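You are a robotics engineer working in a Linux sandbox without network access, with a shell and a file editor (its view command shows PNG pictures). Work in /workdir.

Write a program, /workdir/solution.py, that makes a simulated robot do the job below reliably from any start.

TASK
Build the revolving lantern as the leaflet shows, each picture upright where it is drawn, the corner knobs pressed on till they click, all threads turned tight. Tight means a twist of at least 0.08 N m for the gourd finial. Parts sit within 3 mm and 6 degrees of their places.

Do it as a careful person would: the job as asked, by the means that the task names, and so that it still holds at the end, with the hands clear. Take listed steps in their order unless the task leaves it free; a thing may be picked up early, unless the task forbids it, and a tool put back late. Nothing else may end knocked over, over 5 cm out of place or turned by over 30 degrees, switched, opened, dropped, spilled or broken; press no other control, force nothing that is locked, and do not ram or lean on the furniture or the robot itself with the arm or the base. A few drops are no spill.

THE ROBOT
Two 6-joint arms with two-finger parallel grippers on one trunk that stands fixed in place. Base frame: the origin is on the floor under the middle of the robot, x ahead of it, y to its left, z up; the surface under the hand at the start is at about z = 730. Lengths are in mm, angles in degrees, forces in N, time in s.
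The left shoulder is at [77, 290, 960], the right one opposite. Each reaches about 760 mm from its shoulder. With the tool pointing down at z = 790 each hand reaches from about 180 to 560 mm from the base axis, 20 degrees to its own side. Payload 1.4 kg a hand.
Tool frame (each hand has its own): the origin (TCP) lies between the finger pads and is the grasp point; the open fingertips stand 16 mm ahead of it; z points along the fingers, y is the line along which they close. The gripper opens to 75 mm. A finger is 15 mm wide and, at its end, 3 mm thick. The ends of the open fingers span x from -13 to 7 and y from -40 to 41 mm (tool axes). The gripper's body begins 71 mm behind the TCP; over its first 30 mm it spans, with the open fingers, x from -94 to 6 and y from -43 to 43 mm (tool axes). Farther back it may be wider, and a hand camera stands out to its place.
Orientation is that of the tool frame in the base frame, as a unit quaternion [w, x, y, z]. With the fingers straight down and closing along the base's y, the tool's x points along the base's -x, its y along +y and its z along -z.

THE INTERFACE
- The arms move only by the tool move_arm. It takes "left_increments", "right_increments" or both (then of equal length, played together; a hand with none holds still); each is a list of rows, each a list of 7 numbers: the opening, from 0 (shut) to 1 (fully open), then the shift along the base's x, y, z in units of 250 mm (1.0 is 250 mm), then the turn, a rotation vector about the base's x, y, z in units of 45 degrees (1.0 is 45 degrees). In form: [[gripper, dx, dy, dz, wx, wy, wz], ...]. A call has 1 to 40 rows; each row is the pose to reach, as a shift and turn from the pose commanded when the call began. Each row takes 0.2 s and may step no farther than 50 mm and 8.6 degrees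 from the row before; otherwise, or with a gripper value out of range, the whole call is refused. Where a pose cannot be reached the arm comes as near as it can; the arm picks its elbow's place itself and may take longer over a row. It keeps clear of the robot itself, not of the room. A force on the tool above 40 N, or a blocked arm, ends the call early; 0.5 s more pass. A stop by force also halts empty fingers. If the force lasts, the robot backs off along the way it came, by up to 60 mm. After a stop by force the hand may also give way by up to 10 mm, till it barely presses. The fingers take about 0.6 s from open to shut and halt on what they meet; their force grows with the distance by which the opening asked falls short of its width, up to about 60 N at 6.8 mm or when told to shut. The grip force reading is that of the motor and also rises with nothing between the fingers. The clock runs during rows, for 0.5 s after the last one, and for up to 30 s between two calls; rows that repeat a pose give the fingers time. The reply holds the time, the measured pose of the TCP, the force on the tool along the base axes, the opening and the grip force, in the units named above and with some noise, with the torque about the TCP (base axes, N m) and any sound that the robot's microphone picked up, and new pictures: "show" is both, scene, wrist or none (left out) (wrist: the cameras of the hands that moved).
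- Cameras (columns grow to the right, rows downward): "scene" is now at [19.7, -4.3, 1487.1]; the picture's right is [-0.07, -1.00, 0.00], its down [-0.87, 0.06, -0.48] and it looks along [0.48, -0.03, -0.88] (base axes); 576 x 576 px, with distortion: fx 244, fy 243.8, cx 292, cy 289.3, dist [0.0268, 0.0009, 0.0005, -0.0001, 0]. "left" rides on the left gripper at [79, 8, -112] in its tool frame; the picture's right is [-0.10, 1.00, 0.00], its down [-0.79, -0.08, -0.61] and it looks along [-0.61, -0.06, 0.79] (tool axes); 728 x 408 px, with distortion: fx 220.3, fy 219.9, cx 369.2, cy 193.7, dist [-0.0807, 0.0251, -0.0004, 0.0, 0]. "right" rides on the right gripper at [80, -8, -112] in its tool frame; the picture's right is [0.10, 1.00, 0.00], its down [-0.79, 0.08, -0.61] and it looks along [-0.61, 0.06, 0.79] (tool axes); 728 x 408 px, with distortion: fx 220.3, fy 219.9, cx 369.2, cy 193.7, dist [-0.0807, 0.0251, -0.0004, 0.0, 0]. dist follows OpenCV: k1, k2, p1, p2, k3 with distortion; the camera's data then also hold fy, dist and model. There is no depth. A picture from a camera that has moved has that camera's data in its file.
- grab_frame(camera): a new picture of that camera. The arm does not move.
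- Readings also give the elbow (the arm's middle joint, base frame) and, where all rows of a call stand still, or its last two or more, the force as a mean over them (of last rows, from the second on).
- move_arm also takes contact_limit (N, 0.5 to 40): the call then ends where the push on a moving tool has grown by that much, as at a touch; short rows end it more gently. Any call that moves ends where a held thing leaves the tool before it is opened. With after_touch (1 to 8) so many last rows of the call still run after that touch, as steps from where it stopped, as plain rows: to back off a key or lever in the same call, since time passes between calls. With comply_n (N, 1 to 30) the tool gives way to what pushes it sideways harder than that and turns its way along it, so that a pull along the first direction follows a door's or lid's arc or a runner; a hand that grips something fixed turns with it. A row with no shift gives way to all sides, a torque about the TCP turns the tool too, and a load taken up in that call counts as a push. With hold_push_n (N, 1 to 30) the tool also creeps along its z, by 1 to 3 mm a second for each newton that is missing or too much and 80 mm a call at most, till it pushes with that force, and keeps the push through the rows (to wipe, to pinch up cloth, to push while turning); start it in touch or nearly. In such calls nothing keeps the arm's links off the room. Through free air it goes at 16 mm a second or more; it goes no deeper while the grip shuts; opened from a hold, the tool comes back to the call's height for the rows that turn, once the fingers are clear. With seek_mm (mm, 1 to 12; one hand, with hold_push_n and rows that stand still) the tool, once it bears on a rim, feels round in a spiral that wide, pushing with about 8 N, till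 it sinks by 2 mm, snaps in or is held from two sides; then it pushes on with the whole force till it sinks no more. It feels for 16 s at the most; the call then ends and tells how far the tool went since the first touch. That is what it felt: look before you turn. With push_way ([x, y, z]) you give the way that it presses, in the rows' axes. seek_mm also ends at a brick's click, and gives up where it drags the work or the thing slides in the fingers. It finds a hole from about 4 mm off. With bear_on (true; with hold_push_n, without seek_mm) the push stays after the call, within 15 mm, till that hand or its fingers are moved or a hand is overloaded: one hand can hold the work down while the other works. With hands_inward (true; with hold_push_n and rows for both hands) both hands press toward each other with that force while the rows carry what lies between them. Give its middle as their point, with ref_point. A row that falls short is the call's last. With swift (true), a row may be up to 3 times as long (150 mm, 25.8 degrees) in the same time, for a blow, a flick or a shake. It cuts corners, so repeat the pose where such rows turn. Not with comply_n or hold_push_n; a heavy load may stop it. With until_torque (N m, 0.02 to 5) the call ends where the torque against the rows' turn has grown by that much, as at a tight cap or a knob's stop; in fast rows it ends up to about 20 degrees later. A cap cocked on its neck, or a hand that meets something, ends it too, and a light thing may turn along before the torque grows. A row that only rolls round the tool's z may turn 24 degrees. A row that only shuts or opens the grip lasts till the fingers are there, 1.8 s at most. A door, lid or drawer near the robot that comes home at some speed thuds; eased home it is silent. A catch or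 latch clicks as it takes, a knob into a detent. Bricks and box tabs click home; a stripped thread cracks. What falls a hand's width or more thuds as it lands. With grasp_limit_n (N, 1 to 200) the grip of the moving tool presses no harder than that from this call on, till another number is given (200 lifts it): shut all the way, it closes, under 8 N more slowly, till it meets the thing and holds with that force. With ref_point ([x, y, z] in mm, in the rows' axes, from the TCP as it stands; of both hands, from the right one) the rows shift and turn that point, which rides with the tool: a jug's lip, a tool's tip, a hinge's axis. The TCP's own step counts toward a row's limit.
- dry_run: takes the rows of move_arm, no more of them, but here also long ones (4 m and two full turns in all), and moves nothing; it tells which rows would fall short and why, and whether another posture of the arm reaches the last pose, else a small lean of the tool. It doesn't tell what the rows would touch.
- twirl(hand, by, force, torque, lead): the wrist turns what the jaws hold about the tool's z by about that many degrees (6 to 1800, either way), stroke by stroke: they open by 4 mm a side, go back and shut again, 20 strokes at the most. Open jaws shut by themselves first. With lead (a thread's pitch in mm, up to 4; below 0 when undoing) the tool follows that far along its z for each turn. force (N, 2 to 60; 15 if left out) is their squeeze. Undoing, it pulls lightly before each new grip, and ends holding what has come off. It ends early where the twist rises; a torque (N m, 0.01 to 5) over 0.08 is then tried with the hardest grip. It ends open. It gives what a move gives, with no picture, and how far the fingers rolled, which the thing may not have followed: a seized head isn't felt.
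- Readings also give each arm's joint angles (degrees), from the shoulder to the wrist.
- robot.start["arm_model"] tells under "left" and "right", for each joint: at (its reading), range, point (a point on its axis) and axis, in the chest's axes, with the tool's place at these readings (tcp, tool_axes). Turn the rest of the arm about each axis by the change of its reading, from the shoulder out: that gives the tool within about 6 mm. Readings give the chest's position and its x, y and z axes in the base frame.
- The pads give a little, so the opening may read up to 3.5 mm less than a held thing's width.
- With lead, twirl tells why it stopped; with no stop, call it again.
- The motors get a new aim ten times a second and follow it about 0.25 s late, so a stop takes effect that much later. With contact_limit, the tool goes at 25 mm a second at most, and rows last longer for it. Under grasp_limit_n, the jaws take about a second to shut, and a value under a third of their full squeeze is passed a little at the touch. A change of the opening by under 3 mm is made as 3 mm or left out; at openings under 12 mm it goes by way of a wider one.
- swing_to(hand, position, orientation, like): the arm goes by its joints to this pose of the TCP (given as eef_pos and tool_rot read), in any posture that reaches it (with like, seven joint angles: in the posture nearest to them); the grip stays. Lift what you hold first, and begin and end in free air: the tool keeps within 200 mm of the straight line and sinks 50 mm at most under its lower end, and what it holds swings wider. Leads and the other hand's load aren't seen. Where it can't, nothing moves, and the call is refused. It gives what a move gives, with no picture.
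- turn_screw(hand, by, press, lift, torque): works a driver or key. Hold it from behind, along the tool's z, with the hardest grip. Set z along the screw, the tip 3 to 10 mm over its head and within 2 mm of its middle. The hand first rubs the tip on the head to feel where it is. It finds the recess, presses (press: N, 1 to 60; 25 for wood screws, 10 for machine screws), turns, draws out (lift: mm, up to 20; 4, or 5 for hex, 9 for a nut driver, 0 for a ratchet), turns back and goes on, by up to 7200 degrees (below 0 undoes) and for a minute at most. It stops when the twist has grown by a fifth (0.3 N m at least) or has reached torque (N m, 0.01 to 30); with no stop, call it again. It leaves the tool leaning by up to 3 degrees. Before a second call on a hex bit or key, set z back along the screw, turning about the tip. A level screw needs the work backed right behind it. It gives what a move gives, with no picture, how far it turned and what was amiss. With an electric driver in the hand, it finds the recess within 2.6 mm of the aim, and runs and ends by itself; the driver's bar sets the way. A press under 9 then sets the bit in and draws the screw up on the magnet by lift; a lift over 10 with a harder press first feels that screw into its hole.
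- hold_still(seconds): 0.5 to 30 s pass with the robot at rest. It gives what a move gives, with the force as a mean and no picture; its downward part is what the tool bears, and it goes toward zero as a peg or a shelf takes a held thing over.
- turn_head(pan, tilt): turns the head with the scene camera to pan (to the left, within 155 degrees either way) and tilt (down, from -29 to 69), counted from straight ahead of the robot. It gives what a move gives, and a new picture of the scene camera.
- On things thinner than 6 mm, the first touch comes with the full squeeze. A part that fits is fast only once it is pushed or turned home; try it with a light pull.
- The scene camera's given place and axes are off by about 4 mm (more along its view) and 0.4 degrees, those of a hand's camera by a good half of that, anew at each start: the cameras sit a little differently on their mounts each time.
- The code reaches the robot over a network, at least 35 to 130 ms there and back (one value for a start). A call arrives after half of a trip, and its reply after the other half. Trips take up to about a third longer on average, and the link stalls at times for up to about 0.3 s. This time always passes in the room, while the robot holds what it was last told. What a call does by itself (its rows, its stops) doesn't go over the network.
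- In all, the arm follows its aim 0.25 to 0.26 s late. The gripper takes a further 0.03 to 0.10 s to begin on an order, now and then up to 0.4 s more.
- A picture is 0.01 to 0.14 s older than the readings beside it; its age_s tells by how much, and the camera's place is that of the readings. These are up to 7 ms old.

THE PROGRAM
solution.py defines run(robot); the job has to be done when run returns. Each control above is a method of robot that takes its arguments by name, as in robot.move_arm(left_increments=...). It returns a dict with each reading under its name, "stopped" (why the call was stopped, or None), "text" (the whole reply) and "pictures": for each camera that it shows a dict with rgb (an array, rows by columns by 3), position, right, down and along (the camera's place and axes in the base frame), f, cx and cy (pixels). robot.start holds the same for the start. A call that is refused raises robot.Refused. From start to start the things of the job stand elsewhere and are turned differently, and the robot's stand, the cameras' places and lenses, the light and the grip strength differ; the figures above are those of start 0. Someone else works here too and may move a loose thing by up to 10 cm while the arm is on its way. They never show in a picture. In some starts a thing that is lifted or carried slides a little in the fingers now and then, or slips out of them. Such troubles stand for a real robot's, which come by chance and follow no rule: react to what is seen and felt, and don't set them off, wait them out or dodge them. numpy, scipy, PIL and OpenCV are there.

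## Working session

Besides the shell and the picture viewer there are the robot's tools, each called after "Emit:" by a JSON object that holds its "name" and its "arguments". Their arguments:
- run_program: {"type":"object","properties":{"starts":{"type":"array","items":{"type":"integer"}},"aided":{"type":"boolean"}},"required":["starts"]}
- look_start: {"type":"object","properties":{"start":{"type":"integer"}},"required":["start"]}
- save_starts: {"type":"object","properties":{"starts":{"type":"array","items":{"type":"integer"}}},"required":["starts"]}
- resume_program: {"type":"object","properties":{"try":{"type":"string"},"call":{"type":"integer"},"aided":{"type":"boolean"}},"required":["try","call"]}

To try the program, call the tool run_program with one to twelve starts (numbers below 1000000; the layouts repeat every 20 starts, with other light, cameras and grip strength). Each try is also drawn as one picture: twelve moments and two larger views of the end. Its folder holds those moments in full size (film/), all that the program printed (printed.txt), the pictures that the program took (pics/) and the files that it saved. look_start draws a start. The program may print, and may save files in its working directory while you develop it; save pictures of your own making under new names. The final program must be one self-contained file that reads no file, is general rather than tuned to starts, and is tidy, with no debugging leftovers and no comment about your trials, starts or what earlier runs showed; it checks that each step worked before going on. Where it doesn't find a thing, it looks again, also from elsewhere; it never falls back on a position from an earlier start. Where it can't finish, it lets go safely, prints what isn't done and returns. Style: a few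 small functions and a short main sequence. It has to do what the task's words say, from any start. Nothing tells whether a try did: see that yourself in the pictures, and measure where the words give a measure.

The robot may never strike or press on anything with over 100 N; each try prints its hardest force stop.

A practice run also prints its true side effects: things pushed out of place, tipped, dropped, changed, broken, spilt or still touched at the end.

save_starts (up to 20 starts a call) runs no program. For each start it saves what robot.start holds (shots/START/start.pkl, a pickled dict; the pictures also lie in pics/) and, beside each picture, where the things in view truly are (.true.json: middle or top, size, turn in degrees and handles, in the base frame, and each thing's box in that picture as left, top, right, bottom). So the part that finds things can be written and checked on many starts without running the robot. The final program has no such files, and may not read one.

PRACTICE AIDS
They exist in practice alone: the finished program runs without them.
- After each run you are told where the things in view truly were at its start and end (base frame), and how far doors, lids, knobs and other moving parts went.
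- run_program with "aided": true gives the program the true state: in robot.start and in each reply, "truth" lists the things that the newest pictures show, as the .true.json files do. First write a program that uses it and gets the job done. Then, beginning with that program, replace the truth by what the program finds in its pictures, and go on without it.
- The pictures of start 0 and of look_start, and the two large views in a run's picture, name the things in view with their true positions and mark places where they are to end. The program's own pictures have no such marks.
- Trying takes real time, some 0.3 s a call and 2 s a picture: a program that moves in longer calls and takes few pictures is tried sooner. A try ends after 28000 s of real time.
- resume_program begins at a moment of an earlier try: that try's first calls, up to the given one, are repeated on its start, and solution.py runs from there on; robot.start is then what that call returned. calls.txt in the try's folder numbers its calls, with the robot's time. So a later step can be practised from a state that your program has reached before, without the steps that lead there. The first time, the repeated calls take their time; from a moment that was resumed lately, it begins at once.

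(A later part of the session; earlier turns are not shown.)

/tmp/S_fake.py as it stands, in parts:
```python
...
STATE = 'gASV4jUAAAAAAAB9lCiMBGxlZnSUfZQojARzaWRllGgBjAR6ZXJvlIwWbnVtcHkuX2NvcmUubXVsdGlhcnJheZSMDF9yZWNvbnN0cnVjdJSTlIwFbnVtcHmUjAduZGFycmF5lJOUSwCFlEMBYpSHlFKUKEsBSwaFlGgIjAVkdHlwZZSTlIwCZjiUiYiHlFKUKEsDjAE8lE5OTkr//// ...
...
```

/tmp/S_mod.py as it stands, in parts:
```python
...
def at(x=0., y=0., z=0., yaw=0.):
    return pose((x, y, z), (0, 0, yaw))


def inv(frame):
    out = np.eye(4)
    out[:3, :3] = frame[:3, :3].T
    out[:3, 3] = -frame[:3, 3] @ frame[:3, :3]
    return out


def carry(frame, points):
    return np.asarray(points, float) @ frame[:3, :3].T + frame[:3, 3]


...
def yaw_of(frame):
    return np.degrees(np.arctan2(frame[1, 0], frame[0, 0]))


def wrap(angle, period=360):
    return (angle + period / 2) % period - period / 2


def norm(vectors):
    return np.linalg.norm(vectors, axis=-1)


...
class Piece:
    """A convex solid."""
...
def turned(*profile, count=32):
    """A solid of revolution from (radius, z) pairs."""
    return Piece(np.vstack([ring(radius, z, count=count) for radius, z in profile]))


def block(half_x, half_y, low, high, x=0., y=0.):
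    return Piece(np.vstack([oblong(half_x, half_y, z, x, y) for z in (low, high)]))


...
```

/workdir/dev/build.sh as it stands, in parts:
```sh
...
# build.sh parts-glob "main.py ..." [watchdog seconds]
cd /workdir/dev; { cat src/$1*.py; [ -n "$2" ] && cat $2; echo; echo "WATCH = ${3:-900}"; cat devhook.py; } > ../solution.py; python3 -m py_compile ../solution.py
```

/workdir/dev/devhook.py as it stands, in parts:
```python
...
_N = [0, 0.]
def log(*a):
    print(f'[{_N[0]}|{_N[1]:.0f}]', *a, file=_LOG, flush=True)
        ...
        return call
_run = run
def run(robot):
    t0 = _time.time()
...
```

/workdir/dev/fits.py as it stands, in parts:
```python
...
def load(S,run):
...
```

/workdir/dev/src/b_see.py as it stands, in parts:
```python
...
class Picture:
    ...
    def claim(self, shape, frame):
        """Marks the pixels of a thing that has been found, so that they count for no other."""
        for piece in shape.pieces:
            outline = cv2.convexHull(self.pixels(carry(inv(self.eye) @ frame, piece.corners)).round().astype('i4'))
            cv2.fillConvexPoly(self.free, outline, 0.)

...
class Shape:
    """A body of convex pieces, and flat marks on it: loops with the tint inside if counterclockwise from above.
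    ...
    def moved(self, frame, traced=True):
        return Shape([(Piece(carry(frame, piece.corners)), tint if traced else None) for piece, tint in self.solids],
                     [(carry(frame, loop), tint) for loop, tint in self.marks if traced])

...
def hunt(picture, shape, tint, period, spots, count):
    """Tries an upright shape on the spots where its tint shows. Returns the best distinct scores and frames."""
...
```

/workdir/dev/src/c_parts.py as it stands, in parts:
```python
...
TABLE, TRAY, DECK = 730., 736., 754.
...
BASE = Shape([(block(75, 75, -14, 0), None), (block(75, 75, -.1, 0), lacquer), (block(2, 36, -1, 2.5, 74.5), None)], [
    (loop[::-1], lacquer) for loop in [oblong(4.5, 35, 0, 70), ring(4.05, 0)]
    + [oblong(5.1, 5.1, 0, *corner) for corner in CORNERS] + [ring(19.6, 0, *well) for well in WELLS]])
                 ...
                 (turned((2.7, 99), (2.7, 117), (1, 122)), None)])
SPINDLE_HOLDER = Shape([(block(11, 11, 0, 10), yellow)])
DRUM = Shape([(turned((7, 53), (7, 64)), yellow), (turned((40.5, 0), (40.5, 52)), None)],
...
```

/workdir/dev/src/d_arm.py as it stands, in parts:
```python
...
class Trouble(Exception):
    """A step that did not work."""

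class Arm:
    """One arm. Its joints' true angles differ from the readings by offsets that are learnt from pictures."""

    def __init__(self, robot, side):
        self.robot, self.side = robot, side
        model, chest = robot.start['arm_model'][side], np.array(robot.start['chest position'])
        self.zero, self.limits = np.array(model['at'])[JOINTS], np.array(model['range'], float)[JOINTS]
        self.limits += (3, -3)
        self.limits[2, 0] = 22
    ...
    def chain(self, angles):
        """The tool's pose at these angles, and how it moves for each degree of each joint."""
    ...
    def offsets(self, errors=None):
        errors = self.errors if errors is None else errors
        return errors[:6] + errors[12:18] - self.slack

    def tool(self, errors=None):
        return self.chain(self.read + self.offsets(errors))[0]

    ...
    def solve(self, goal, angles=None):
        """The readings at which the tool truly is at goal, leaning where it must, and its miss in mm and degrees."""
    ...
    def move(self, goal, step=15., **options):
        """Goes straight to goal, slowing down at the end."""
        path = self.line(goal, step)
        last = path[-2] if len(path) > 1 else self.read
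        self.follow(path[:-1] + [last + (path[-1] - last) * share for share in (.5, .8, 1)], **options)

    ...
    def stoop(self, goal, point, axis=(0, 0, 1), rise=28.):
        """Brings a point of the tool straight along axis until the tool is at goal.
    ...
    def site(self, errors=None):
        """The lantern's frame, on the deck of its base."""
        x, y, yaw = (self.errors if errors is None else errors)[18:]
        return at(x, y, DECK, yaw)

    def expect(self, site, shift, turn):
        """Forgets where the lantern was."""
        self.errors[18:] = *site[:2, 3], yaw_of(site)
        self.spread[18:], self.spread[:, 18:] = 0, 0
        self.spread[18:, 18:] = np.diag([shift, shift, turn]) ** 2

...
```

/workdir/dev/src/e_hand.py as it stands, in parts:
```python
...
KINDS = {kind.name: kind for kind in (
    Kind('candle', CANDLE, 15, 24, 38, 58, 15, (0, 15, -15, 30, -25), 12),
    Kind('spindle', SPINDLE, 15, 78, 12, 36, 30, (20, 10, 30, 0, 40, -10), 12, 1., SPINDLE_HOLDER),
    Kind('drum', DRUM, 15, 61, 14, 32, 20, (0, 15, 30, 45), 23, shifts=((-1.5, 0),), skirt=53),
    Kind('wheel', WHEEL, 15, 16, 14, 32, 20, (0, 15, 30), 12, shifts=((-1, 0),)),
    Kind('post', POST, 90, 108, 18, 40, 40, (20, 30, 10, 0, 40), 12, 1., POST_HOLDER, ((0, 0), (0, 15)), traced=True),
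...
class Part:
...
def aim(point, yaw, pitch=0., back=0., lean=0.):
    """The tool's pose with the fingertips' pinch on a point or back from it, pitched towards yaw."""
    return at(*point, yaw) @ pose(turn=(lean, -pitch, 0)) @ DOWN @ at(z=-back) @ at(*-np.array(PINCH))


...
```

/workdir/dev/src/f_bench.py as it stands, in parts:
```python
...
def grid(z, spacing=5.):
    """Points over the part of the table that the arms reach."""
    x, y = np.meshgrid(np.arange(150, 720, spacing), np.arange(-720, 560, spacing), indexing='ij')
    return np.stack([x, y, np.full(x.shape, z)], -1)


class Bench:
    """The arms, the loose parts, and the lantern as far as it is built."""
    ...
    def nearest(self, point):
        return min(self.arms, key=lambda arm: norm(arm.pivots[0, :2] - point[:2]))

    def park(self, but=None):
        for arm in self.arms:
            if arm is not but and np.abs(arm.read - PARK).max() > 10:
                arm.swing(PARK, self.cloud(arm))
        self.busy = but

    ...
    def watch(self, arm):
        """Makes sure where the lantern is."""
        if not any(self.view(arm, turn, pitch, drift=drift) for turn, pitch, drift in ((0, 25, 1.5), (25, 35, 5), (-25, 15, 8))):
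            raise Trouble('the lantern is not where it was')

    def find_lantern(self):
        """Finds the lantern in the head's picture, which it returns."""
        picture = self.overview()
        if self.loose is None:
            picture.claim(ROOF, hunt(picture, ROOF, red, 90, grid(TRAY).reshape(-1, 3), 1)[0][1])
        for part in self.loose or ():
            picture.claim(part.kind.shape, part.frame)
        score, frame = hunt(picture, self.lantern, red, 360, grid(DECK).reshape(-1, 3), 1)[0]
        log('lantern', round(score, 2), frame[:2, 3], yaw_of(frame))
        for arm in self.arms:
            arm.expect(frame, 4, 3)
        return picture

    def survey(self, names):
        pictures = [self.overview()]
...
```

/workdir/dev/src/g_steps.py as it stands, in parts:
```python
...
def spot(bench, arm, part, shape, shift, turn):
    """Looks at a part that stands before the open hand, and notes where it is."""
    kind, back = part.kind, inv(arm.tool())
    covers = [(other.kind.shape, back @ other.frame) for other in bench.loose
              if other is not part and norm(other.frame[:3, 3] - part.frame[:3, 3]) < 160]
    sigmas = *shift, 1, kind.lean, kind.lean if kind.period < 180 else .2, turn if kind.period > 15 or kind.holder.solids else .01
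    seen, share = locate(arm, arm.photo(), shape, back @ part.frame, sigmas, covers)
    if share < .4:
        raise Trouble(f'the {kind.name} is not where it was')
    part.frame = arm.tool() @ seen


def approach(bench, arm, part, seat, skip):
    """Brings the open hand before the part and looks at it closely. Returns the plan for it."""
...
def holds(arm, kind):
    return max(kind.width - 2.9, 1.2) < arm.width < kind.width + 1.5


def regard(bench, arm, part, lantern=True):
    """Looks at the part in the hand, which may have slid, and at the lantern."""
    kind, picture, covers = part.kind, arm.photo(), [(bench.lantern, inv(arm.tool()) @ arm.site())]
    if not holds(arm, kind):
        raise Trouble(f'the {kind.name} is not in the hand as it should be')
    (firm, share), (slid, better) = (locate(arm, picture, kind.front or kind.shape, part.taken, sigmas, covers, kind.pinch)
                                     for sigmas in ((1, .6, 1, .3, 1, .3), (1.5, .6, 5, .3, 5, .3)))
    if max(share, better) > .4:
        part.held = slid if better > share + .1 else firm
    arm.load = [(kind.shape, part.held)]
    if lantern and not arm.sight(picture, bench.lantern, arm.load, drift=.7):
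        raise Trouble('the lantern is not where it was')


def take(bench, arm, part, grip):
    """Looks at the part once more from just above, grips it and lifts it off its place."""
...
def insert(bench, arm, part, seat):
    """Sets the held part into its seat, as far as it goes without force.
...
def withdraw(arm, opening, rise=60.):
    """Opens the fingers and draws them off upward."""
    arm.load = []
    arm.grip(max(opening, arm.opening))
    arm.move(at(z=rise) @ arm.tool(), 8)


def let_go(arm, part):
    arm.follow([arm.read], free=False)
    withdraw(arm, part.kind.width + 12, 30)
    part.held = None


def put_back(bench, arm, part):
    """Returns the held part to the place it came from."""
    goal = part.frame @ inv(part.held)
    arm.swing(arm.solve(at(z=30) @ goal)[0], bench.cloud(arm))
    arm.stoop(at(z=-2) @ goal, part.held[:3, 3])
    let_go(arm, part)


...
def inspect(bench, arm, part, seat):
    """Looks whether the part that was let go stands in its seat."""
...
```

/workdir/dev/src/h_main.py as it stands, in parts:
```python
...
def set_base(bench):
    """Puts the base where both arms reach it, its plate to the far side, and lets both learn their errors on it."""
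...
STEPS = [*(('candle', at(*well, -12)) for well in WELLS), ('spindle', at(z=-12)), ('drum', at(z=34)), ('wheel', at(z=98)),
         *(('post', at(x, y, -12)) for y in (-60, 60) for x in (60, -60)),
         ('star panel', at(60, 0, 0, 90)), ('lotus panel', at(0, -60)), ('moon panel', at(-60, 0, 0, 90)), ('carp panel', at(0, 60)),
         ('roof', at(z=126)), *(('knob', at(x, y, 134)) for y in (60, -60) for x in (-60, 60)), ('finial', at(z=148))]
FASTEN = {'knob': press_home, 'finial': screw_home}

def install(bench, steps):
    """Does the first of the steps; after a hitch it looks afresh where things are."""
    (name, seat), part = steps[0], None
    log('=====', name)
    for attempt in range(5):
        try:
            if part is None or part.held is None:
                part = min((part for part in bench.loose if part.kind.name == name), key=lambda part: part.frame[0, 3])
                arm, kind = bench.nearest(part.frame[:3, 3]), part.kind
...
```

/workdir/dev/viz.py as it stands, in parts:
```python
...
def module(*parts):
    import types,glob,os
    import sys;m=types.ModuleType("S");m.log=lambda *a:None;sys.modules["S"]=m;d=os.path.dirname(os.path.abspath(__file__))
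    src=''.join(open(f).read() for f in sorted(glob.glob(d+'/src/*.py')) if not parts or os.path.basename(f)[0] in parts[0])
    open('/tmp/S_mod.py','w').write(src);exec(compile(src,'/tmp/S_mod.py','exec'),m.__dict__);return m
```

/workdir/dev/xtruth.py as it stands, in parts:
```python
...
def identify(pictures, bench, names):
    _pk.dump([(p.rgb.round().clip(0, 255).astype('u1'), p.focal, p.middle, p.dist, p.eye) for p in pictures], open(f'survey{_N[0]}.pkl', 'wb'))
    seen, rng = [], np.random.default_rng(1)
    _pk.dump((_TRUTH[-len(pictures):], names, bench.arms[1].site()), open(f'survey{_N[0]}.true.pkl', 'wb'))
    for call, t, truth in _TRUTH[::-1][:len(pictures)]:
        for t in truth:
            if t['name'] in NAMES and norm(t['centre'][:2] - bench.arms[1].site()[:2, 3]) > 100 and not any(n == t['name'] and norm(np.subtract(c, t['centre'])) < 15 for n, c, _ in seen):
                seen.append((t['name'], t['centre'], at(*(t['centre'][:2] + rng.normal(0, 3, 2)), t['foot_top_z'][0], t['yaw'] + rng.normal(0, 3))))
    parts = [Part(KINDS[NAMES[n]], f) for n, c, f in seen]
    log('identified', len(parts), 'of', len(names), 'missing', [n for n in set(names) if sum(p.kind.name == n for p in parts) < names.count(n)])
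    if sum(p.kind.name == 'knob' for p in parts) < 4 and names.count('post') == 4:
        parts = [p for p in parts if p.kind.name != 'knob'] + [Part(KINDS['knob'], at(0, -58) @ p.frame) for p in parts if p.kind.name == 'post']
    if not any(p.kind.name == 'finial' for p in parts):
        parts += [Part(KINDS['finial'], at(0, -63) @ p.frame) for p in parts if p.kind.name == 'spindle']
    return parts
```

```bash
cd /workdir/dev; python3 - <<'E'
def sub(f,a,b,n=1):
    s=open(f).read(); assert s.count(a)>=1,(f,a); open(f,'w').write(s.replace(a,b) if n==0 else s.replace(a,b,n))
sub('src/c_parts.py',"SPINDLE_HOLDER = Shape([(block(11, 11, 0, 10), yellow)])","SPINDLE_HOLDER = Shape([(turned((15, 0), (15, 10)), None)])")
sub('src/d_arm.py','''class Arm:''','''class Lost(Trouble):
    """The lantern is not where it was."""


class Arm:''')
sub('src/g_steps.py',"raise Trouble('the lantern is not where it was')","raise Lost('the lantern is not where it was')",0)
sub('src/f_bench.py',"raise Trouble('the lantern is not where it was')","raise Lost('the lantern is not where it was')",0)
sub('src/g_steps.py',"turn if kind.period > 15 or kind.holder.solids else .01","turn if kind.period > 15 else .01")
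sub('src/f_bench.py',"""        for part in self.loose or ():
            picture.claim(part.kind.shape, part.frame)
        score, frame = hunt(picture, self.lantern, red, 360, grid(DECK).reshape(-1, 3), 1)[0]
""","""        for part in self.loose or ():
            picture.claim(part.kind.shape, part.frame)
        spots, before = grid(DECK).reshape(-1, 3), self.arms[1].site()
        if self.lantern is not BASE:
            spots = spots[norm(spots - before[:3, 3]) < 130]
        score, frame = hunt(picture, self.lantern, red, 360, spots, 1)[0]
        if self.lantern is not BASE:
            frame = at(*frame[:3, 3], yaw_of(before) + wrap(yaw_of(inv(before) @ frame), 90))
""")
f='src/h_main.py';s=open(f).read()
a=s.index('def install(')
s=s[:a]+'''def recover(bench, part, seat, steps, lost):
    """After a hitch, gets clear and looks afresh where things are."""
    arm, bare = bench.busy, bench.lantern is BASE
    if part.held is not None and holds(arm, part.kind):
        height = (inv(arm.site() @ seat) @ arm.tool() @ part.held)[2, 3]
        arm.move(at(z=max(part.kind.depth + part.kind.skirt + 25 - height, 10)) @ arm.tool(), 8)
        if lost and bare:
            put_back(bench, arm, part)
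    elif arm:
        part.held = None
        withdraw(arm, part.kind.opening)
    if lost:
        set_base(bench) if bare else bench.find_lantern()
    if part.held is None:
        bench.survey([name for name, _ in steps])


def install(bench, steps):
    """Does the first of the steps."""
    (name, seat), part, hitch = steps[0], None, None
    log('=====', name)
    for attempt in range(6):
        try:
            if hitch:
                recover(bench, part, seat, steps, isinstance(hitch, Lost))
            if part is None or part.held is None:
                part = min((part for part in bench.loose if part.kind.name == name), key=lambda part: part.frame[0, 3])
                arm, kind = bench.nearest(part.frame[:3, 3]), part.kind
                if bench.busy is not arm or hitch:
                    bench.watch(arm)
                plan = approach(bench, arm, part, seat, attempt // 2)
                take(bench, arm, part, plan.grip)
            insert(bench, arm, part, plan.seat)
            if name in FASTEN:
                FASTEN[name](bench, arm, part, plan.seat)
            let_go(arm, part)
            inspect(bench, arm, part, plan.seat)
            bench.loose.remove(part)
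            bench.lantern += kind.shape.moved(plan.seat, kind.traced)
            return
        except Trouble as trouble:
            log('TROUBLE', trouble)
            hitch = trouble
    raise Trouble(f'the {name} cannot be fitted')


def run(robot):
    bench, steps = Bench(robot), list(STEPS)
    set_base(bench)
    bench.survey([name for name, _ in steps])
    while steps:
        install(bench, steps)
        steps.pop(0)
    bench.park()
'''
open(f,'w').write(s)
# truth override
f='xtruth.py';s=open(f).read()
a=s.index("    if sum(p.kind.name == 'knob'")
s=s[:a]+'''    if not _FIRST:
        _FIRST.extend([('knob', at(0, -58) @ p.frame) for p in parts if p.kind.name == 'post'] + [('finial', at(0, -63) @ p.frame) for p in parts if p.kind.name == 'spindle'])
    for name in ('knob', 'finial'):
        for n, f in sorted(_FIRST, key=lambda e: -e[1][0, 3]):
            if n == name and sum(p.kind.name == name for p in parts) < names.count(name) and not any(p.kind.name == name and norm(p.frame[:2, 3] - f[:2, 3]) < 25 for p in parts):
                parts.append(Part(KINDS[name], f))
    return parts
_FIRST = []
'''
open(f,'w').write(s)
f='devhook.py';s=open(f).read()
s=s.replace("_run = run\n",'''_install = install
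def install(bench, steps):
    keep = lambda o, skip: {k: v for k, v in vars(o).items() if k not in skip}
    _pk.dump(dict(call=_N[0], left=len(steps), arms=[keep(a, ('robot', 'load', 'reply')) for a in bench.arms], cast=bench.cast, busy=bench.busy and bench.arms.index(bench.busy),
                  loose=[(p.kind.name, p.frame) for p in bench.loose], first=globals().get('_FIRST'), bare=bench.lantern is BASE,
                  solids=[(p.corners, t and t.__name__) for p, t in bench.lantern.solids], marks=[(l, t.__name__) for l, t in bench.lantern.marks]), open(f'state{_N[0]}.pkl', 'wb'))
    _install(bench, steps)
def _restore(robot):
    import base64, zlib
    st = _pk.loads(zlib.decompress(base64.b64decode(STATE))); bench = object.__new__(Bench); bench.robot, bench.cast, bench.arms = robot, st['cast'], []; _N[0] = st['call']
    for d in st['arms']:
        a = object.__new__(Arm); vars(a).update(d); a.robot, a.load, a.reply = robot, [], robot.start; bench.arms.append(a)
    bench.busy = None if st['busy'] is None else bench.arms[st['busy']]; bench.loose = [Part(KINDS[n], f) for n, f in st['loose']]
    bench.lantern = BASE if st['bare'] else Shape([(Piece(c), t and globals()[t]) for c, t in st['solids']], [(l, globals()[t]) for l, t in st['marks']])
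    if st['first'] and '_FIRST' in globals(): _FIRST.extend(st['first'])
    return bench, list(STEPS[-st['left']:])
_run = run
''')
open(f,'w').write(s)
E
cat > resume.sh <<'E'
#!/bin/bash
# resume.sh RUN_startS CALL COUNT "extra.py ..." : builds a solution that does COUNT steps from a saved state
cd /workdir/dev; python3 - "$@" <<'P' > /tmp/xresume.py
import sys,base64,zlib
print(f"\nSTATE = {base64.b64encode(zlib.compress(open(f'/workdir/runs/{sys.argv[1]}/state{sys.argv[2]}.pkl','rb').read()))!r}")
print(f"""def run(robot):
    bench, steps = _restore(robot)
    for _ in range(min({sys.argv[3]}, len(steps))):
        install(bench, steps); steps.pop(0)
    bench.park()
""")
P
./build.sh '[a-h]' "/tmp/xresume.py $4" 2400
E
chmod +x resume.sh; ./build.sh '[a-h]' xtruth.py 2700; python3 - <<'E'
import viz,pickle,numpy as np
S=viz.module('abcdefgh');np.set_printoptions(precision=2,suppress=True,linewidth=200);S.log=print
class R: start=pickle.load(open('/workdir/shots/13/start.pkl','rb'))
a=S.Arm(R,'left');a.expect(S.at(400,-50,754,0),1,1)
def send(path,**k):
    print(len(path),[S.carry(a.chain(q+a.offsets()-np.where(a.ways>0,a.lead[1],a.lead[0]))[0],pt) for q in path[-8::3]]);a.read=path[-1]-np.where(a.ways>0,a.lead[1],a.lead[0])
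a.send=send
for grip,seat in ((S.aim((0,0,108),-60,20),S.at(60,60,0)),(S.aim((0,0,113),180,50),S.at(60,0,126,90)),(S.aim((0,0,12),-40,0),S.at(60,0,140))):
    g=a.site()@seat@grip;a.read=a.solve(g)[0];pt=S.inv(grip)[:3,3];print(a.read,S.carry(g,pt));a.stoop(g,pt);a.stoop(g,pt)
E
```

```text
[ 35.11  44.69  67.04  49.99  81.73 -23.55] [460.  10. 754.]
12 [array([459.48,  11.76, 781.35]), array([460.08,  11.33, 769.2 ]), array([460.33,  11.16, 757.12])]
   stoop [-1.12  1.13  4.49 -5.41 -2.37 -1.46] [0. 0. 0. 0. 0. 0.]
12 [array([459.09,  10.63, 782.25]), array([459.72,  10.19, 770.09]), array([459.99,  10.  , 758.01])]
   stoop [-1.12  1.13  4.49 -5.41 -2.37 -1.46] [0. 0. 0. 0. 0. 0.]
[ 31.32  37.36  58.86  51.96  49.12 -46.43] [460. -50. 880.]
12 [array([459.08, -49.43, 908.12]), array([459.71, -49.83, 896.04]), array([459.99, -50.  , 884.  ])]
   stoop [-1.17  1.62  3.86 -3.53 -2.75 -1.13] [0. 0. 0. 0. 0. 0.]
12 [array([459.08, -49.43, 908.12]), array([459.71, -49.83, 896.04]), array([459.99, -50.  , 884.  ])]
   stoop [-1.17  1.62  3.86 -3.53 -2.75 -1.13] [0. 0. 0. 0. 0. 0.]
[40.97 62.95 22.   85.   94.42 18.91] [460. -50. 894.]
15 [array([428.19, -22.14, 922.5 ]), array([432.48, -25.99, 912.97]), array([434.49, -27.7 , 902.01])]
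   stoop [ -1.12  -7.29  21.17 -12.78  -2.61   1.38] [0. 0. 0. 0. 0. 0.]
15 [array([428.14, -21.98, 921.19]), array([432.41, -25.81, 911.65]), array([434.4 , -27.51, 900.68])]
   stoop [ -1.12  -7.29  21.17 -12.78  -2.61   1.38] [0. 0. 0. 0. 0. 0.]
```

Emit:
{"name": "run_program", "arguments": {"starts": [2,3,4,5,6,7,9,11,13,17], "aided": true}}

```text
start 2: the program ran to its end; ended at 872 s after 396 calls; force stops 0; side effects: lt lotus is still touched; picture: runs/035_start2/film.png
truly, at the start (base frame, mm): lantern base middle [377.0, -134.0, 742.0], turned -99.0 degrees; bamboo post middle [295.0, 158.0, 816.0], turned -89.0 degrees; bamboo post middle [365.0, 159.0, 816.0], turned -89.0 degrees; bamboo post middle [435.0, 160.0, 816.0], turned -89.0 degrees; bamboo post middle [505.0, 161.0, 816.0], turned -89.0 degrees; red star panel middle [362.0, 269.0, 798.0], turned -89.0 degrees; yellow carp panel middle [502.0, 271.0, 798.0], turned -89.0 degrees; blue moon panel middle [292.0, 268.0, 798.0], turned -89.0 degrees; green lotus panel middle [432.0, 270.0, 798.0], turned -89.0 degrees; tin candle middle [310.0, -340.0, 749.0], turned -90.0 degrees; tin candle middle [310.0, -415.0, 749.0], turned -90.0 degrees; lantern spindle middle [310.0, -480.0, 797.0], turned -90.0 degrees; paper shadow drum middle [520.0, -350.0, 768.0], turned -90.0 degrees; foil vane wheel middle [407.0, -350.0, 744.0], turned -90.0 degrees; lantern roof middle [483.0, -495.0, 751.0], turned -90.0 degrees; corner knob middle [296.0, 100.0, 747.0], turned -89.0 degrees
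truly, at the end (base frame, mm): lantern base middle [350.0, -63.0, 742.0], turned 90.0 degrees; bamboo post middle [411.0, -123.0, 822.0], turned -88.0 degrees; bamboo post middle [291.0, -123.0, 822.0], turned 178.0 degrees; bamboo post middle [410.0, -3.0, 822.0], turned -90.0 degrees; bamboo post middle [290.0, -3.0, 822.0], turned 180.0 degrees; red star panel middle [410.0, -62.0, 816.0], turned -90.0 degrees; blue moon panel middle [292.0, 268.0, 798.0], turned -89.0 degrees; green lotus panel middle [475.0, -127.0, 975.0], turned -4.0 degrees; tin candle middle [350.0, -31.0, 755.0], turned -59.0 degrees; tin candle middle [350.0, -97.0, 755.0], turned -90.0 degrees; lantern spindle middle [351.0, -63.0, 803.0], turned -28.0 degrees; paper shadow drum middle [351.0, -63.0, 820.0], turned -92.0 degrees; foil vane wheel middle [350.0, -63.0, 860.0], turned -90.0 degrees; lantern roof middle [483.0, -495.0, 751.0], turned -90.0 degrees; corner knob middle [296.0, 100.0, 747.0], turned -89.0 degrees; corner knob middle [366.0, 101.0, 747.0], turned -89.0 degrees
AttributeError: 'NoneType' object has no attribute 'width'

start 3: the program ran to its end; ended at 726 s after 341 calls; force stops 0; side effects: lt lotus is still touched; picture: runs/035_start3/film.png
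truly, at the start (base frame, mm): lantern base middle [521.0, -14.0, 742.0], turned 98.0 degrees; bamboo post middle [357.0, 218.0, 816.0], turned -91.0 degrees; bamboo post middle [427.0, 216.0, 816.0], turned -91.0 degrees; bamboo post middle [497.0, 214.0, 816.0], turned -91.0 degrees; bamboo post middle [567.0, 212.0, 816.0], turned -91.0 degrees; red star panel middle [427.0, 326.0, 798.0], turned -91.0 degrees; yellow carp panel middle [567.0, 322.0, 798.0], turned -91.0 degrees; blue moon panel middle [357.0, 328.0, 798.0], turned -91.0 degrees; green lotus panel middle [497.0, 324.0, 798.0], turned -91.0 degrees; tin candle middle [360.0, -290.0, 749.0], turned -90.0 degrees; tin candle middle [360.0, -365.0, 749.0], turned -90.0 degrees; lantern spindle middle [360.0, -430.0, 797.0], turned -90.0 degrees; paper shadow drum middle [570.0, -300.0, 768.0], turned -90.0 degrees; foil vane wheel middle [457.0, -300.0, 744.0], turned -90.0 degrees; lantern roof middle [533.0, -445.0, 751.0], turned -90.0 degrees; corner knob middle [355.0, 160.0, 747.0], turned -91.0 degrees
truly, at the end (base frame, mm): lantern base middle [342.0, -68.0, 742.0], turned 90.0 degrees; bamboo post middle [402.0, -134.0, 823.0], turned 180.0 degrees; bamboo post middle [282.0, -128.0, 822.0], turned -180.0 degrees; bamboo post middle [403.0, -3.0, 823.0], turned -90.0 degrees; bamboo post middle [282.0, -8.0, 822.0], turned 180.0 degrees; red star panel middle [403.0, -71.0, 823.0], turned 90.0 degrees; yellow carp panel middle [567.0, 322.0, 798.0], turned -91.0 degrees; green lotus panel middle [275.0, -147.0, 965.0], turned 151.0 degrees; tin candle middle [343.0, -101.0, 755.0], turned -92.0 degrees; lantern spindle middle [342.0, -68.0, 803.0], turned -29.0 degrees; paper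 shadow drum middle [342.0, -68.0, 820.0], turned -93.0 degrees; foil vane wheel middle [342.0, -69.0, 860.0], turned -91.0 degrees; lantern roof middle [533.0, -445.0, 751.0], turned -90.0 degrees; corner knob middle [495.0, 156.0, 747.0], turned -91.0 degrees; corner knob middle [565.0, 154.0, 747.0], turned -91.0 degrees; gourd finial middle [360.0, -493.0, 753.0], turned -90.0 degrees
AttributeError: 'NoneType' object has no attribute 'width'

start 4: the program ran to its end; ended at 962 s after 433 calls; force stops 0; side effects: lt lotus is still touched; picture: runs/035_start4/film.png
truly, at the start (base frame, mm): lantern base middle [370.0, -149.0, 742.0], turned 179.0 degrees; bamboo post middle [308.0, 108.0, 816.0], turned -88.0 degrees; bamboo post middle [378.0, 111.0, 816.0], turned -88.0 degrees; bamboo post middle [448.0, 113.0, 816.0], turned -88.0 degrees; bamboo post middle [518.0, 115.0, 816.0], turned -88.0 degrees; red star panel middle [372.0, 221.0, 798.0], turned -88.0 degrees; yellow carp panel middle [512.0, 225.0, 798.0], turned -88.0 degrees; blue moon panel middle [302.0, 218.0, 798.0], turned -88.0 degrees; green lotus panel middle [442.0, 223.0, 798.0], turned -88.0 degrees; tin candle middle [310.0, -390.0, 749.0], turned -90.0 degrees; tin candle middle [310.0, -465.0, 749.0], turned -90.0 degrees; lantern spindle middle [310.0, -530.0, 797.0], turned -90.0 degrees; paper shadow drum middle [520.0, -400.0, 768.0], turned -90.0 degrees; foil vane wheel middle [407.0, -400.0, 744.0], turned -90.0 degrees; lantern roof middle [483.0, -545.0, 751.0], turned -90.0 degrees; corner knob middle [310.0, 50.0, 747.0], turned -88.0 degrees
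truly, at the end (base frame, mm): lantern base middle [362.0, -89.0, 742.0], turned 90.0 degrees; bamboo post middle [438.0, -160.0, 827.0], turned -91.0 degrees; bamboo post middle [301.0, -150.0, 822.0], turned 180.0 degrees; bamboo post middle [429.0, -27.0, 826.0], turned -90.0 degrees; bamboo post middle [302.0, -30.0, 822.0], turned 180.0 degrees; red star panel middle [429.0, -88.0, 816.0], turned -89.0 degrees; yellow carp panel middle [512.0, 225.0, 798.0], turned -88.0 degrees; green lotus panel middle [520.0, -136.0, 1024.0], turned 5.0 degrees; tin candle middle [362.0, -56.0, 755.0], turned -28.0 degrees; tin candle middle [362.0, -122.0, 755.0], turned -90.0 degrees; lantern spindle middle [362.0, -89.0, 803.0], turned -28.0 degrees; paper shadow drum middle [362.0, -89.0, 820.0], turned -157.0 degrees; foil vane wheel middle [362.0, -89.0, 860.0], turned -65.0 degrees; lantern roof middle [483.0, -545.0, 751.0], turned -90.0 degrees; corner knob middle [310.0, 50.0, 747.0], turned -88.0 degrees; corner knob middle [380.0, 53.0, 747.0], turned -88.0 degrees
AttributeError: 'NoneType' object has no attribute 'width'

start 5: the program ran to its end; ended at 802 s after 371 calls; force stops 0; side effects: lt lotus is still touched; picture: runs/035_start5/film.png
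truly, at the start (base frame, mm): lantern base middle [566.0, -80.0, 742.0], turned 65.0 degrees; bamboo post middle [397.0, 213.0, 816.0], turned -91.0 degrees; bamboo post middle [467.0, 212.0, 816.0], turned -91.0 degrees; bamboo post middle [537.0, 212.0, 816.0], turned -91.0 degrees; bamboo post middle [607.0, 211.0, 816.0], turned -91.0 degrees; red star panel middle [466.0, 323.0, 798.0], turned -91.0 degrees; yellow carp panel middle [606.0, 321.0, 798.0], turned -91.0 degrees; blue moon panel middle [396.0, 323.0, 798.0], turned -91.0 degrees; green lotus panel middle [536.0, 322.0, 798.0], turned -91.0 degrees; tin candle middle [410.0, -311.0, 749.0], turned -90.0 degrees; tin candle middle [410.0, -386.0, 749.0], turned -90.0 degrees; lantern spindle middle [410.0, -451.0, 797.0], turned -90.0 degrees; paper shadow drum middle [620.0, -321.0, 768.0], turned -90.0 degrees; foil vane wheel middle [507.0, -321.0, 744.0], turned -90.0 degrees; lantern roof middle [583.0, -466.0, 751.0], turned -90.0 degrees; corner knob middle [396.0, 155.0, 747.0], turned -91.0 degrees
truly, at the end (base frame, mm): lantern base middle [395.0, -49.0, 742.0], turned 89.0 degrees; bamboo post middle [454.0, -110.0, 822.0], turned -1.0 degrees; bamboo post middle [334.0, -108.0, 822.0], turned 179.0 degrees; bamboo post middle [457.0, 10.0, 822.0], turned -91.0 degrees; bamboo post middle [337.0, 12.0, 822.0], turned -91.0 degrees; red star panel middle [455.0, -50.0, 816.0], turned 89.0 degrees; yellow carp panel middle [606.0, 321.0, 798.0], turned -91.0 degrees; blue moon panel middle [396.0, 323.0, 798.0], turned -91.0 degrees; green lotus panel middle [514.0, -106.0, 953.0], turned 173.0 degrees; tin candle middle [397.0, -16.0, 755.0], turned -61.0 degrees; tin candle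 middle [394.0, -82.0, 755.0], turned -93.0 degrees; lantern spindle middle [396.0, -49.0, 803.0], turned -30.0 degrees; paper shadow drum middle [396.0, -48.0, 820.0], turned -94.0 degrees; foil vane wheel middle [396.0, -49.0, 860.0], turned -92.0 degrees; lantern roof middle [583.0, -466.0, 751.0], turned -90.0 degrees; corner knob middle [396.0, 155.0, 747.0], turned -91.0 degrees
AttributeError: 'NoneType' object has no attribute 'width'

start 6: the program ran to its end; ended at 611 s after 336 calls; force stops 0; side effects: none; picture: runs/035_start6/film.png
truly, at the start (base frame, mm): lantern base middle [259.0, -152.0, 742.0], turned -154.0 degrees; bamboo post middle [206.0, 156.0, 816.0], turned -88.0 degrees; bamboo post middle [276.0, 158.0, 816.0], turned -88.0 degrees; bamboo post middle [346.0, 161.0, 816.0], turned -88.0 degrees; bamboo post middle [416.0, 163.0, 816.0], turned -88.0 degrees; red star panel middle [270.0, 268.0, 798.0], turned -88.0 degrees; yellow carp panel middle [410.0, 273.0, 798.0], turned -88.0 degrees; blue moon panel middle [200.0, 266.0, 798.0], turned -88.0 degrees; green lotus panel middle [340.0, 270.0, 798.0], turned -88.0 degrees; tin candle middle [210.0, -340.0, 749.0], turned -90.0 degrees; tin candle middle [210.0, -415.0, 749.0], turned -90.0 degrees; paper shadow drum middle [420.0, -350.0, 768.0], turned -90.0 degrees; foil vane wheel middle [307.0, -350.0, 744.0], turned -90.0 degrees; lantern roof middle [383.0, -495.0, 751.0], turned -90.0 degrees; corner knob middle [208.0, 98.0, 747.0], turned -88.0 degrees; corner knob middle [278.0, 100.0, 747.0], turned -88.0 degrees
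truly, at the end (base frame, mm): lantern base middle [347.0, -67.0, 742.0], turned 89.0 degrees; bamboo post middle [206.0, 156.0, 816.0], turned -88.0 degrees; bamboo post middle [276.0, 158.0, 816.0], turned -88.0 degrees; bamboo post middle [346.0, 161.0, 816.0], turned -88.0 degrees; bamboo post middle [416.0, 163.0, 816.0], turned -88.0 degrees; red star panel middle [270.0, 268.0, 798.0], turned -88.0 degrees; yellow carp panel middle [410.0, 273.0, 798.0], turned -88.0 degrees; blue moon panel middle [200.0, 266.0, 798.0], turned -88.0 degrees; green lotus panel middle [340.0, 270.0, 798.0], turned -88.0 degrees; tin candle middle [347.0, -35.0, 755.0], turned -89.0 degrees; tin candle middle [345.0, -101.0, 755.0], turned 0.0 degrees; lantern spindle middle [347.0, -67.0, 803.0], turned 1.0 degrees; paper shadow drum middle [347.0, -67.0, 820.0], turned -93.0 degrees; foil vane wheel middle [347.0, -68.0, 860.0], turned -91.0 degrees; lantern roof middle [383.0, -495.0, 751.0], turned -90.0 degrees; corner knob middle [208.0, 98.0, 747.0], turned -88.0 degrees
<run_path>.Trouble: the post cannot be fitted

start 7: the program ran to its end; ended at 952 s after 509 calls; force stops 0; side effects: lt star is still touched; picture: runs/035_start7/film.png
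truly, at the start (base frame, mm): lantern base middle [505.0, -174.0, 742.0], turned -167.0 degrees; bamboo post middle [342.0, 111.0, 816.0], turned -89.0 degrees; bamboo post middle [412.0, 113.0, 816.0], turned -89.0 degrees; bamboo post middle [482.0, 114.0, 816.0], turned -89.0 degrees; bamboo post middle [552.0, 116.0, 816.0], turned -89.0 degrees; red star panel middle [408.0, 223.0, 798.0], turned -89.0 degrees; yellow carp panel middle [548.0, 226.0, 798.0], turned -89.0 degrees; blue moon panel middle [338.0, 221.0, 798.0], turned -89.0 degrees; green lotus panel middle [478.0, 224.0, 798.0], turned -89.0 degrees; tin candle middle [354.0, -387.0, 749.0], turned -89.0 degrees; tin candle middle [356.0, -462.0, 749.0], turned -89.0 degrees; lantern spindle middle [357.0, -527.0, 797.0], turned -89.0 degrees; paper shadow drum middle [565.0, -393.0, 768.0], turned -89.0 degrees; foil vane wheel middle [452.0, -395.0, 744.0], turned -89.0 degrees; lantern roof middle [530.0, -539.0, 751.0], turned -89.0 degrees; corner knob middle [343.0, 53.0, 747.0], turned -89.0 degrees
truly, at the end (base frame, mm): lantern base middle [329.0, -88.0, 742.0], turned 87.0 degrees; bamboo post middle [385.0, -151.0, 822.0], turned 177.0 degrees; bamboo post middle [265.0, -145.0, 822.0], turned -93.0 degrees; bamboo post middle [404.0, -22.0, 826.0], turned -93.0 degrees; bamboo post middle [272.0, -24.0, 822.0], turned 177.0 degrees; red star panel middle [402.0, 6.0, 989.0], turned -75.0 degrees; yellow carp panel middle [548.0, 226.0, 798.0], turned -89.0 degrees; blue moon panel middle [338.0, 221.0, 798.0], turned -89.0 degrees; green lotus panel middle [478.0, 224.0, 798.0], turned -89.0 degrees; tin candle middle [332.0, -55.0, 755.0], turned -62.0 degrees; tin candle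 middle [326.0, -121.0, 755.0], turned -63.0 degrees; paper shadow drum middle [329.0, -88.0, 820.0], turned -117.0 degrees; foil vane wheel middle [328.0, -88.0, 860.0], turned -93.0 degrees; lantern roof middle [530.0, -539.0, 751.0], turned -89.0 degrees; corner knob middle [343.0, 53.0, 747.0], turned -89.0 degrees; corner knob middle [413.0, 55.0, 747.0], turned -89.0 degrees
AttributeError: 'NoneType' object has no attribute 'width'

start 9: the program ran to its end; ended at 911 s after 414 calls; force stops 0; side effects: lt moon is still touched; picture: runs/035_start9/film.png
truly, at the start (base frame, mm): lantern base middle [508.0, -109.0, 742.0], turned -15.0 degrees; bamboo post middle [356.0, 141.0, 816.0], turned -88.0 degrees; bamboo post middle [426.0, 143.0, 816.0], turned -88.0 degrees; bamboo post middle [496.0, 146.0, 816.0], turned -88.0 degrees; bamboo post middle [566.0, 149.0, 816.0], turned -88.0 degrees; red star panel middle [420.0, 253.0, 798.0], turned -88.0 degrees; yellow carp panel middle [560.0, 258.0, 798.0], turned -88.0 degrees; blue moon panel middle [350.0, 250.0, 798.0], turned -88.0 degrees; green lotus panel middle [490.0, 256.0, 798.0], turned -88.0 degrees; tin candle middle [354.0, -335.0, 749.0], turned -88.0 degrees; tin candle middle [356.0, -410.0, 749.0], turned -88.0 degrees; lantern spindle middle [358.0, -475.0, 797.0], turned -88.0 degrees; paper shadow drum middle [564.0, -338.0, 768.0], turned -88.0 degrees; foil vane wheel middle [451.0, -342.0, 744.0], turned -88.0 degrees; lantern roof middle [532.0, -484.0, 751.0], turned -88.0 degrees; corner knob middle [358.0, 83.0, 747.0], turned -88.0 degrees
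truly, at the end (base frame, mm): lantern base middle [348.0, -73.0, 742.0], turned 89.0 degrees; bamboo post middle [412.0, -134.0, 823.0], turned 179.0 degrees; bamboo post middle [282.0, -132.0, 823.0], turned 179.0 degrees; bamboo post middle [413.0, -14.0, 822.0], turned 179.0 degrees; bamboo post middle [289.0, -12.0, 822.0], turned 179.0 degrees; red star panel middle [412.0, -74.0, 816.0], turned -90.0 degrees; yellow carp panel middle [560.0, 258.0, 798.0], turned -88.0 degrees; blue moon panel middle [405.0, -67.0, 961.0], turned -92.0 degrees; green lotus panel middle [348.0, -133.0, 826.0], turned 0.0 degrees; tin candle middle [349.0, -39.0, 755.0], turned -60.0 degrees; tin candle middle [347.0, -107.0, 755.0], turned -92.0 degrees; lantern spindle middle [348.0, -73.0, 803.0], turned -30.0 degrees; paper shadow drum middle [348.0, -73.0, 820.0], turned -93.0 degrees; foil vane wheel middle [349.0, -73.0, 860.0], turned -91.0 degrees; lantern roof middle [532.0, -484.0, 751.0], turned -88.0 degrees; corner knob middle [358.0, 83.0, 747.0], turned -88.0 degrees
AttributeError: 'NoneType' object has no attribute 'width'

start 11: the program ran to its end; ended at 778 s after 348 calls; force stops 0; side effects: lt lotus is still touched; picture: runs/035_start11/film.png
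truly, at the start (base frame, mm): lantern base middle [468.0, -109.0, 742.0], turned 64.0 degrees; bamboo post middle [303.0, 134.0, 816.0], turned -87.0 degrees; bamboo post middle [373.0, 137.0, 816.0], turned -87.0 degrees; bamboo post middle [443.0, 140.0, 816.0], turned -87.0 degrees; bamboo post middle [513.0, 143.0, 816.0], turned -87.0 degrees; red star panel middle [366.0, 247.0, 798.0], turned -87.0 degrees; yellow carp panel middle [506.0, 253.0, 798.0], turned -87.0 degrees; blue moon panel middle [296.0, 244.0, 798.0], turned -87.0 degrees; green lotus panel middle [436.0, 250.0, 798.0], turned -87.0 degrees; tin candle middle [300.0, -329.0, 749.0], turned -87.0 degrees; tin candle middle [304.0, -404.0, 749.0], turned -87.0 degrees; lantern spindle middle [307.0, -469.0, 797.0], turned -87.0 degrees; paper shadow drum middle [510.0, -328.0, 768.0], turned -87.0 degrees; foil vane wheel middle [397.0, -334.0, 744.0], turned -87.0 degrees; lantern roof middle [481.0, -475.0, 751.0], turned -87.0 degrees; corner knob middle [306.0, 76.0, 747.0], turned -87.0 degrees
truly, at the end (base frame, mm): lantern base middle [349.0, -75.0, 742.0], turned 90.0 degrees; bamboo post middle [410.0, -134.0, 822.0], turned -90.0 degrees; bamboo post middle [290.0, -135.0, 822.0], turned -180.0 degrees; bamboo post middle [409.0, -14.0, 822.0], turned -90.0 degrees; bamboo post middle [289.0, -15.0, 822.0], turned -179.0 degrees; red star panel middle [400.0, -58.0, 816.0], turned -87.0 degrees; yellow carp panel middle [506.0, 253.0, 798.0], turned -87.0 degrees; green lotus panel middle [235.0, -133.0, 958.0], turned -5.0 degrees; tin candle middle [350.0, -42.0, 755.0], turned -60.0 degrees; tin candle middle [350.0, -108.0, 755.0], turned -93.0 degrees; lantern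 spindle middle [349.0, -74.0, 803.0], turned -29.0 degrees; paper shadow drum middle [350.0, -74.0, 820.0], turned -92.0 degrees; foil vane wheel middle [349.0, -74.0, 860.0], turned -91.0 degrees; lantern roof middle [481.0, -475.0, 751.0], turned -87.0 degrees; corner knob middle [446.0, 82.0, 747.0], turned -87.0 degrees; corner knob middle [516.0, 85.0, 747.0], turned -87.0 degrees
AttributeError: 'NoneType' object has no attribute 'width'

start 13: the program ran to its end; ended at 847 s after 382 calls; force stops 0; side effects: lt moon is still touched; picture: runs/035_start13/film.png
truly, at the start (base frame, mm): lantern base middle [519.0, 19.0, 742.0], turned -45.0 degrees; bamboo post middle [390.0, 302.0, 816.0], turned -92.0 degrees; bamboo post middle [460.0, 300.0, 816.0], turned -92.0 degrees; bamboo post middle [530.0, 298.0, 816.0], turned -92.0 degrees; bamboo post middle [600.0, 296.0, 816.0], turned -92.0 degrees; red star panel middle [462.0, 410.0, 798.0], turned -92.0 degrees; yellow carp panel middle [602.0, 406.0, 798.0], turned -92.0 degrees; blue moon panel middle [392.0, 412.0, 798.0], turned -92.0 degrees; green lotus panel middle [532.0, 408.0, 798.0], turned -92.0 degrees; tin candle middle [410.0, -190.0, 749.0], turned -90.0 degrees; tin candle middle [410.0, -265.0, 749.0], turned -90.0 degrees; lantern spindle middle [410.0, -330.0, 797.0], turned -90.0 degrees; paper shadow drum middle [620.0, -200.0, 768.0], turned -90.0 degrees; foil vane wheel middle [507.0, -200.0, 744.0], turned -90.0 degrees; lantern roof middle [583.0, -345.0, 751.0], turned -90.0 degrees; corner knob middle [389.0, 244.0, 747.0], turned -92.0 degrees
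truly, at the end (base frame, mm): lantern base middle [404.0, -41.0, 742.0], turned 90.0 degrees; bamboo post middle [469.0, -102.0, 823.0], turned 180.0 degrees; bamboo post middle [338.0, -101.0, 823.0], turned 179.0 degrees; bamboo post middle [469.0, 18.0, 822.0], turned -90.0 degrees; bamboo post middle [345.0, 19.0, 822.0], turned -91.0 degrees; red star panel middle [469.0, -41.0, 816.0], turned 90.0 degrees; blue moon panel middle [472.0, -38.0, 972.0], turned 78.0 degrees; green lotus panel middle [406.0, -103.0, 824.0], turned -180.0 degrees; tin candle middle [404.0, -9.0, 755.0], turned -90.0 degrees; tin candle middle [403.0, -74.0, 755.0], turned -91.0 degrees; lantern spindle middle [404.0, -41.0, 803.0], turned -59.0 degrees; paper shadow drum middle [404.0, -40.0, 820.0], turned -89.0 degrees; foil vane wheel middle [404.0, -41.0, 860.0], turned -91.0 degrees; lantern roof middle [583.0, -345.0, 751.0], turned -90.0 degrees; corner knob middle [389.0, 244.0, 747.0], turned -92.0 degrees; corner knob middle [459.0, 242.0, 747.0], turned -92.0 degrees
AttributeError: 'NoneType' object has no attribute 'width'

start 17: the program ran to its end; ended at 912 s after 430 calls; force stops 0; side effects: lt moon is still touched; picture: runs/035_start17/film.png
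truly, at the start (base frame, mm): lantern base middle [462.0, -7.0, 742.0], turned -130.0 degrees; bamboo post middle [295.0, 290.0, 816.0], turned -89.0 degrees; bamboo post middle [365.0, 291.0, 816.0], turned -89.0 degrees; bamboo post middle [435.0, 293.0, 816.0], turned -89.0 degrees; bamboo post middle [505.0, 295.0, 816.0], turned -89.0 degrees; red star panel middle [360.0, 401.0, 798.0], turned -89.0 degrees; yellow carp panel middle [500.0, 405.0, 798.0], turned -89.0 degrees; blue moon panel middle [290.0, 400.0, 798.0], turned -89.0 degrees; green lotus panel middle [430.0, 403.0, 798.0], turned -89.0 degrees; tin candle middle [310.0, -190.0, 749.0], turned -90.0 degrees; tin candle middle [310.0, -265.0, 749.0], turned -90.0 degrees; lantern spindle middle [310.0, -330.0, 797.0], turned -90.0 degrees; paper shadow drum middle [520.0, -200.0, 768.0], turned -90.0 degrees; foil vane wheel middle [407.0, -200.0, 744.0], turned -90.0 degrees; lantern roof middle [483.0, -345.0, 751.0], turned -90.0 degrees; corner knob middle [296.0, 232.0, 747.0], turned -89.0 degrees
truly, at the end (base frame, mm): lantern base middle [330.0, -40.0, 742.0], turned 89.0 degrees; bamboo post middle [395.0, -101.0, 823.0], turned 89.0 degrees; bamboo post middle [263.0, -99.0, 823.0], turned 179.0 degrees; bamboo post middle [396.0, 19.0, 822.0], turned -91.0 degrees; bamboo post middle [271.0, 21.0, 822.0], turned 179.0 degrees; red star panel middle [395.0, -40.0, 816.0], turned 90.0 degrees; yellow carp panel middle [502.0, 405.0, 798.0], turned -89.0 degrees; blue moon panel middle [166.0, -63.0, 966.0], turned 104.0 degrees; green lotus panel middle [328.0, -100.0, 822.0], turned 180.0 degrees; tin candle middle [331.0, -73.0, 755.0], turned -59.0 degrees; lantern spindle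 middle [330.0, -39.0, 803.0], turned -84.0 degrees; paper shadow drum middle [330.0, -39.0, 820.0], turned -86.0 degrees; foil vane wheel middle [330.0, -40.0, 860.0], turned -57.0 degrees; lantern roof middle [483.0, -345.0, 751.0], turned -90.0 degrees; gourd finial middle [310.0, -393.0, 753.0], turned -90.0 degrees; lantern works tray middle [415.0, -290.0, 739.0], turned -90.0 degrees
AttributeError: 'NoneType' object has no attribute 'width'
```

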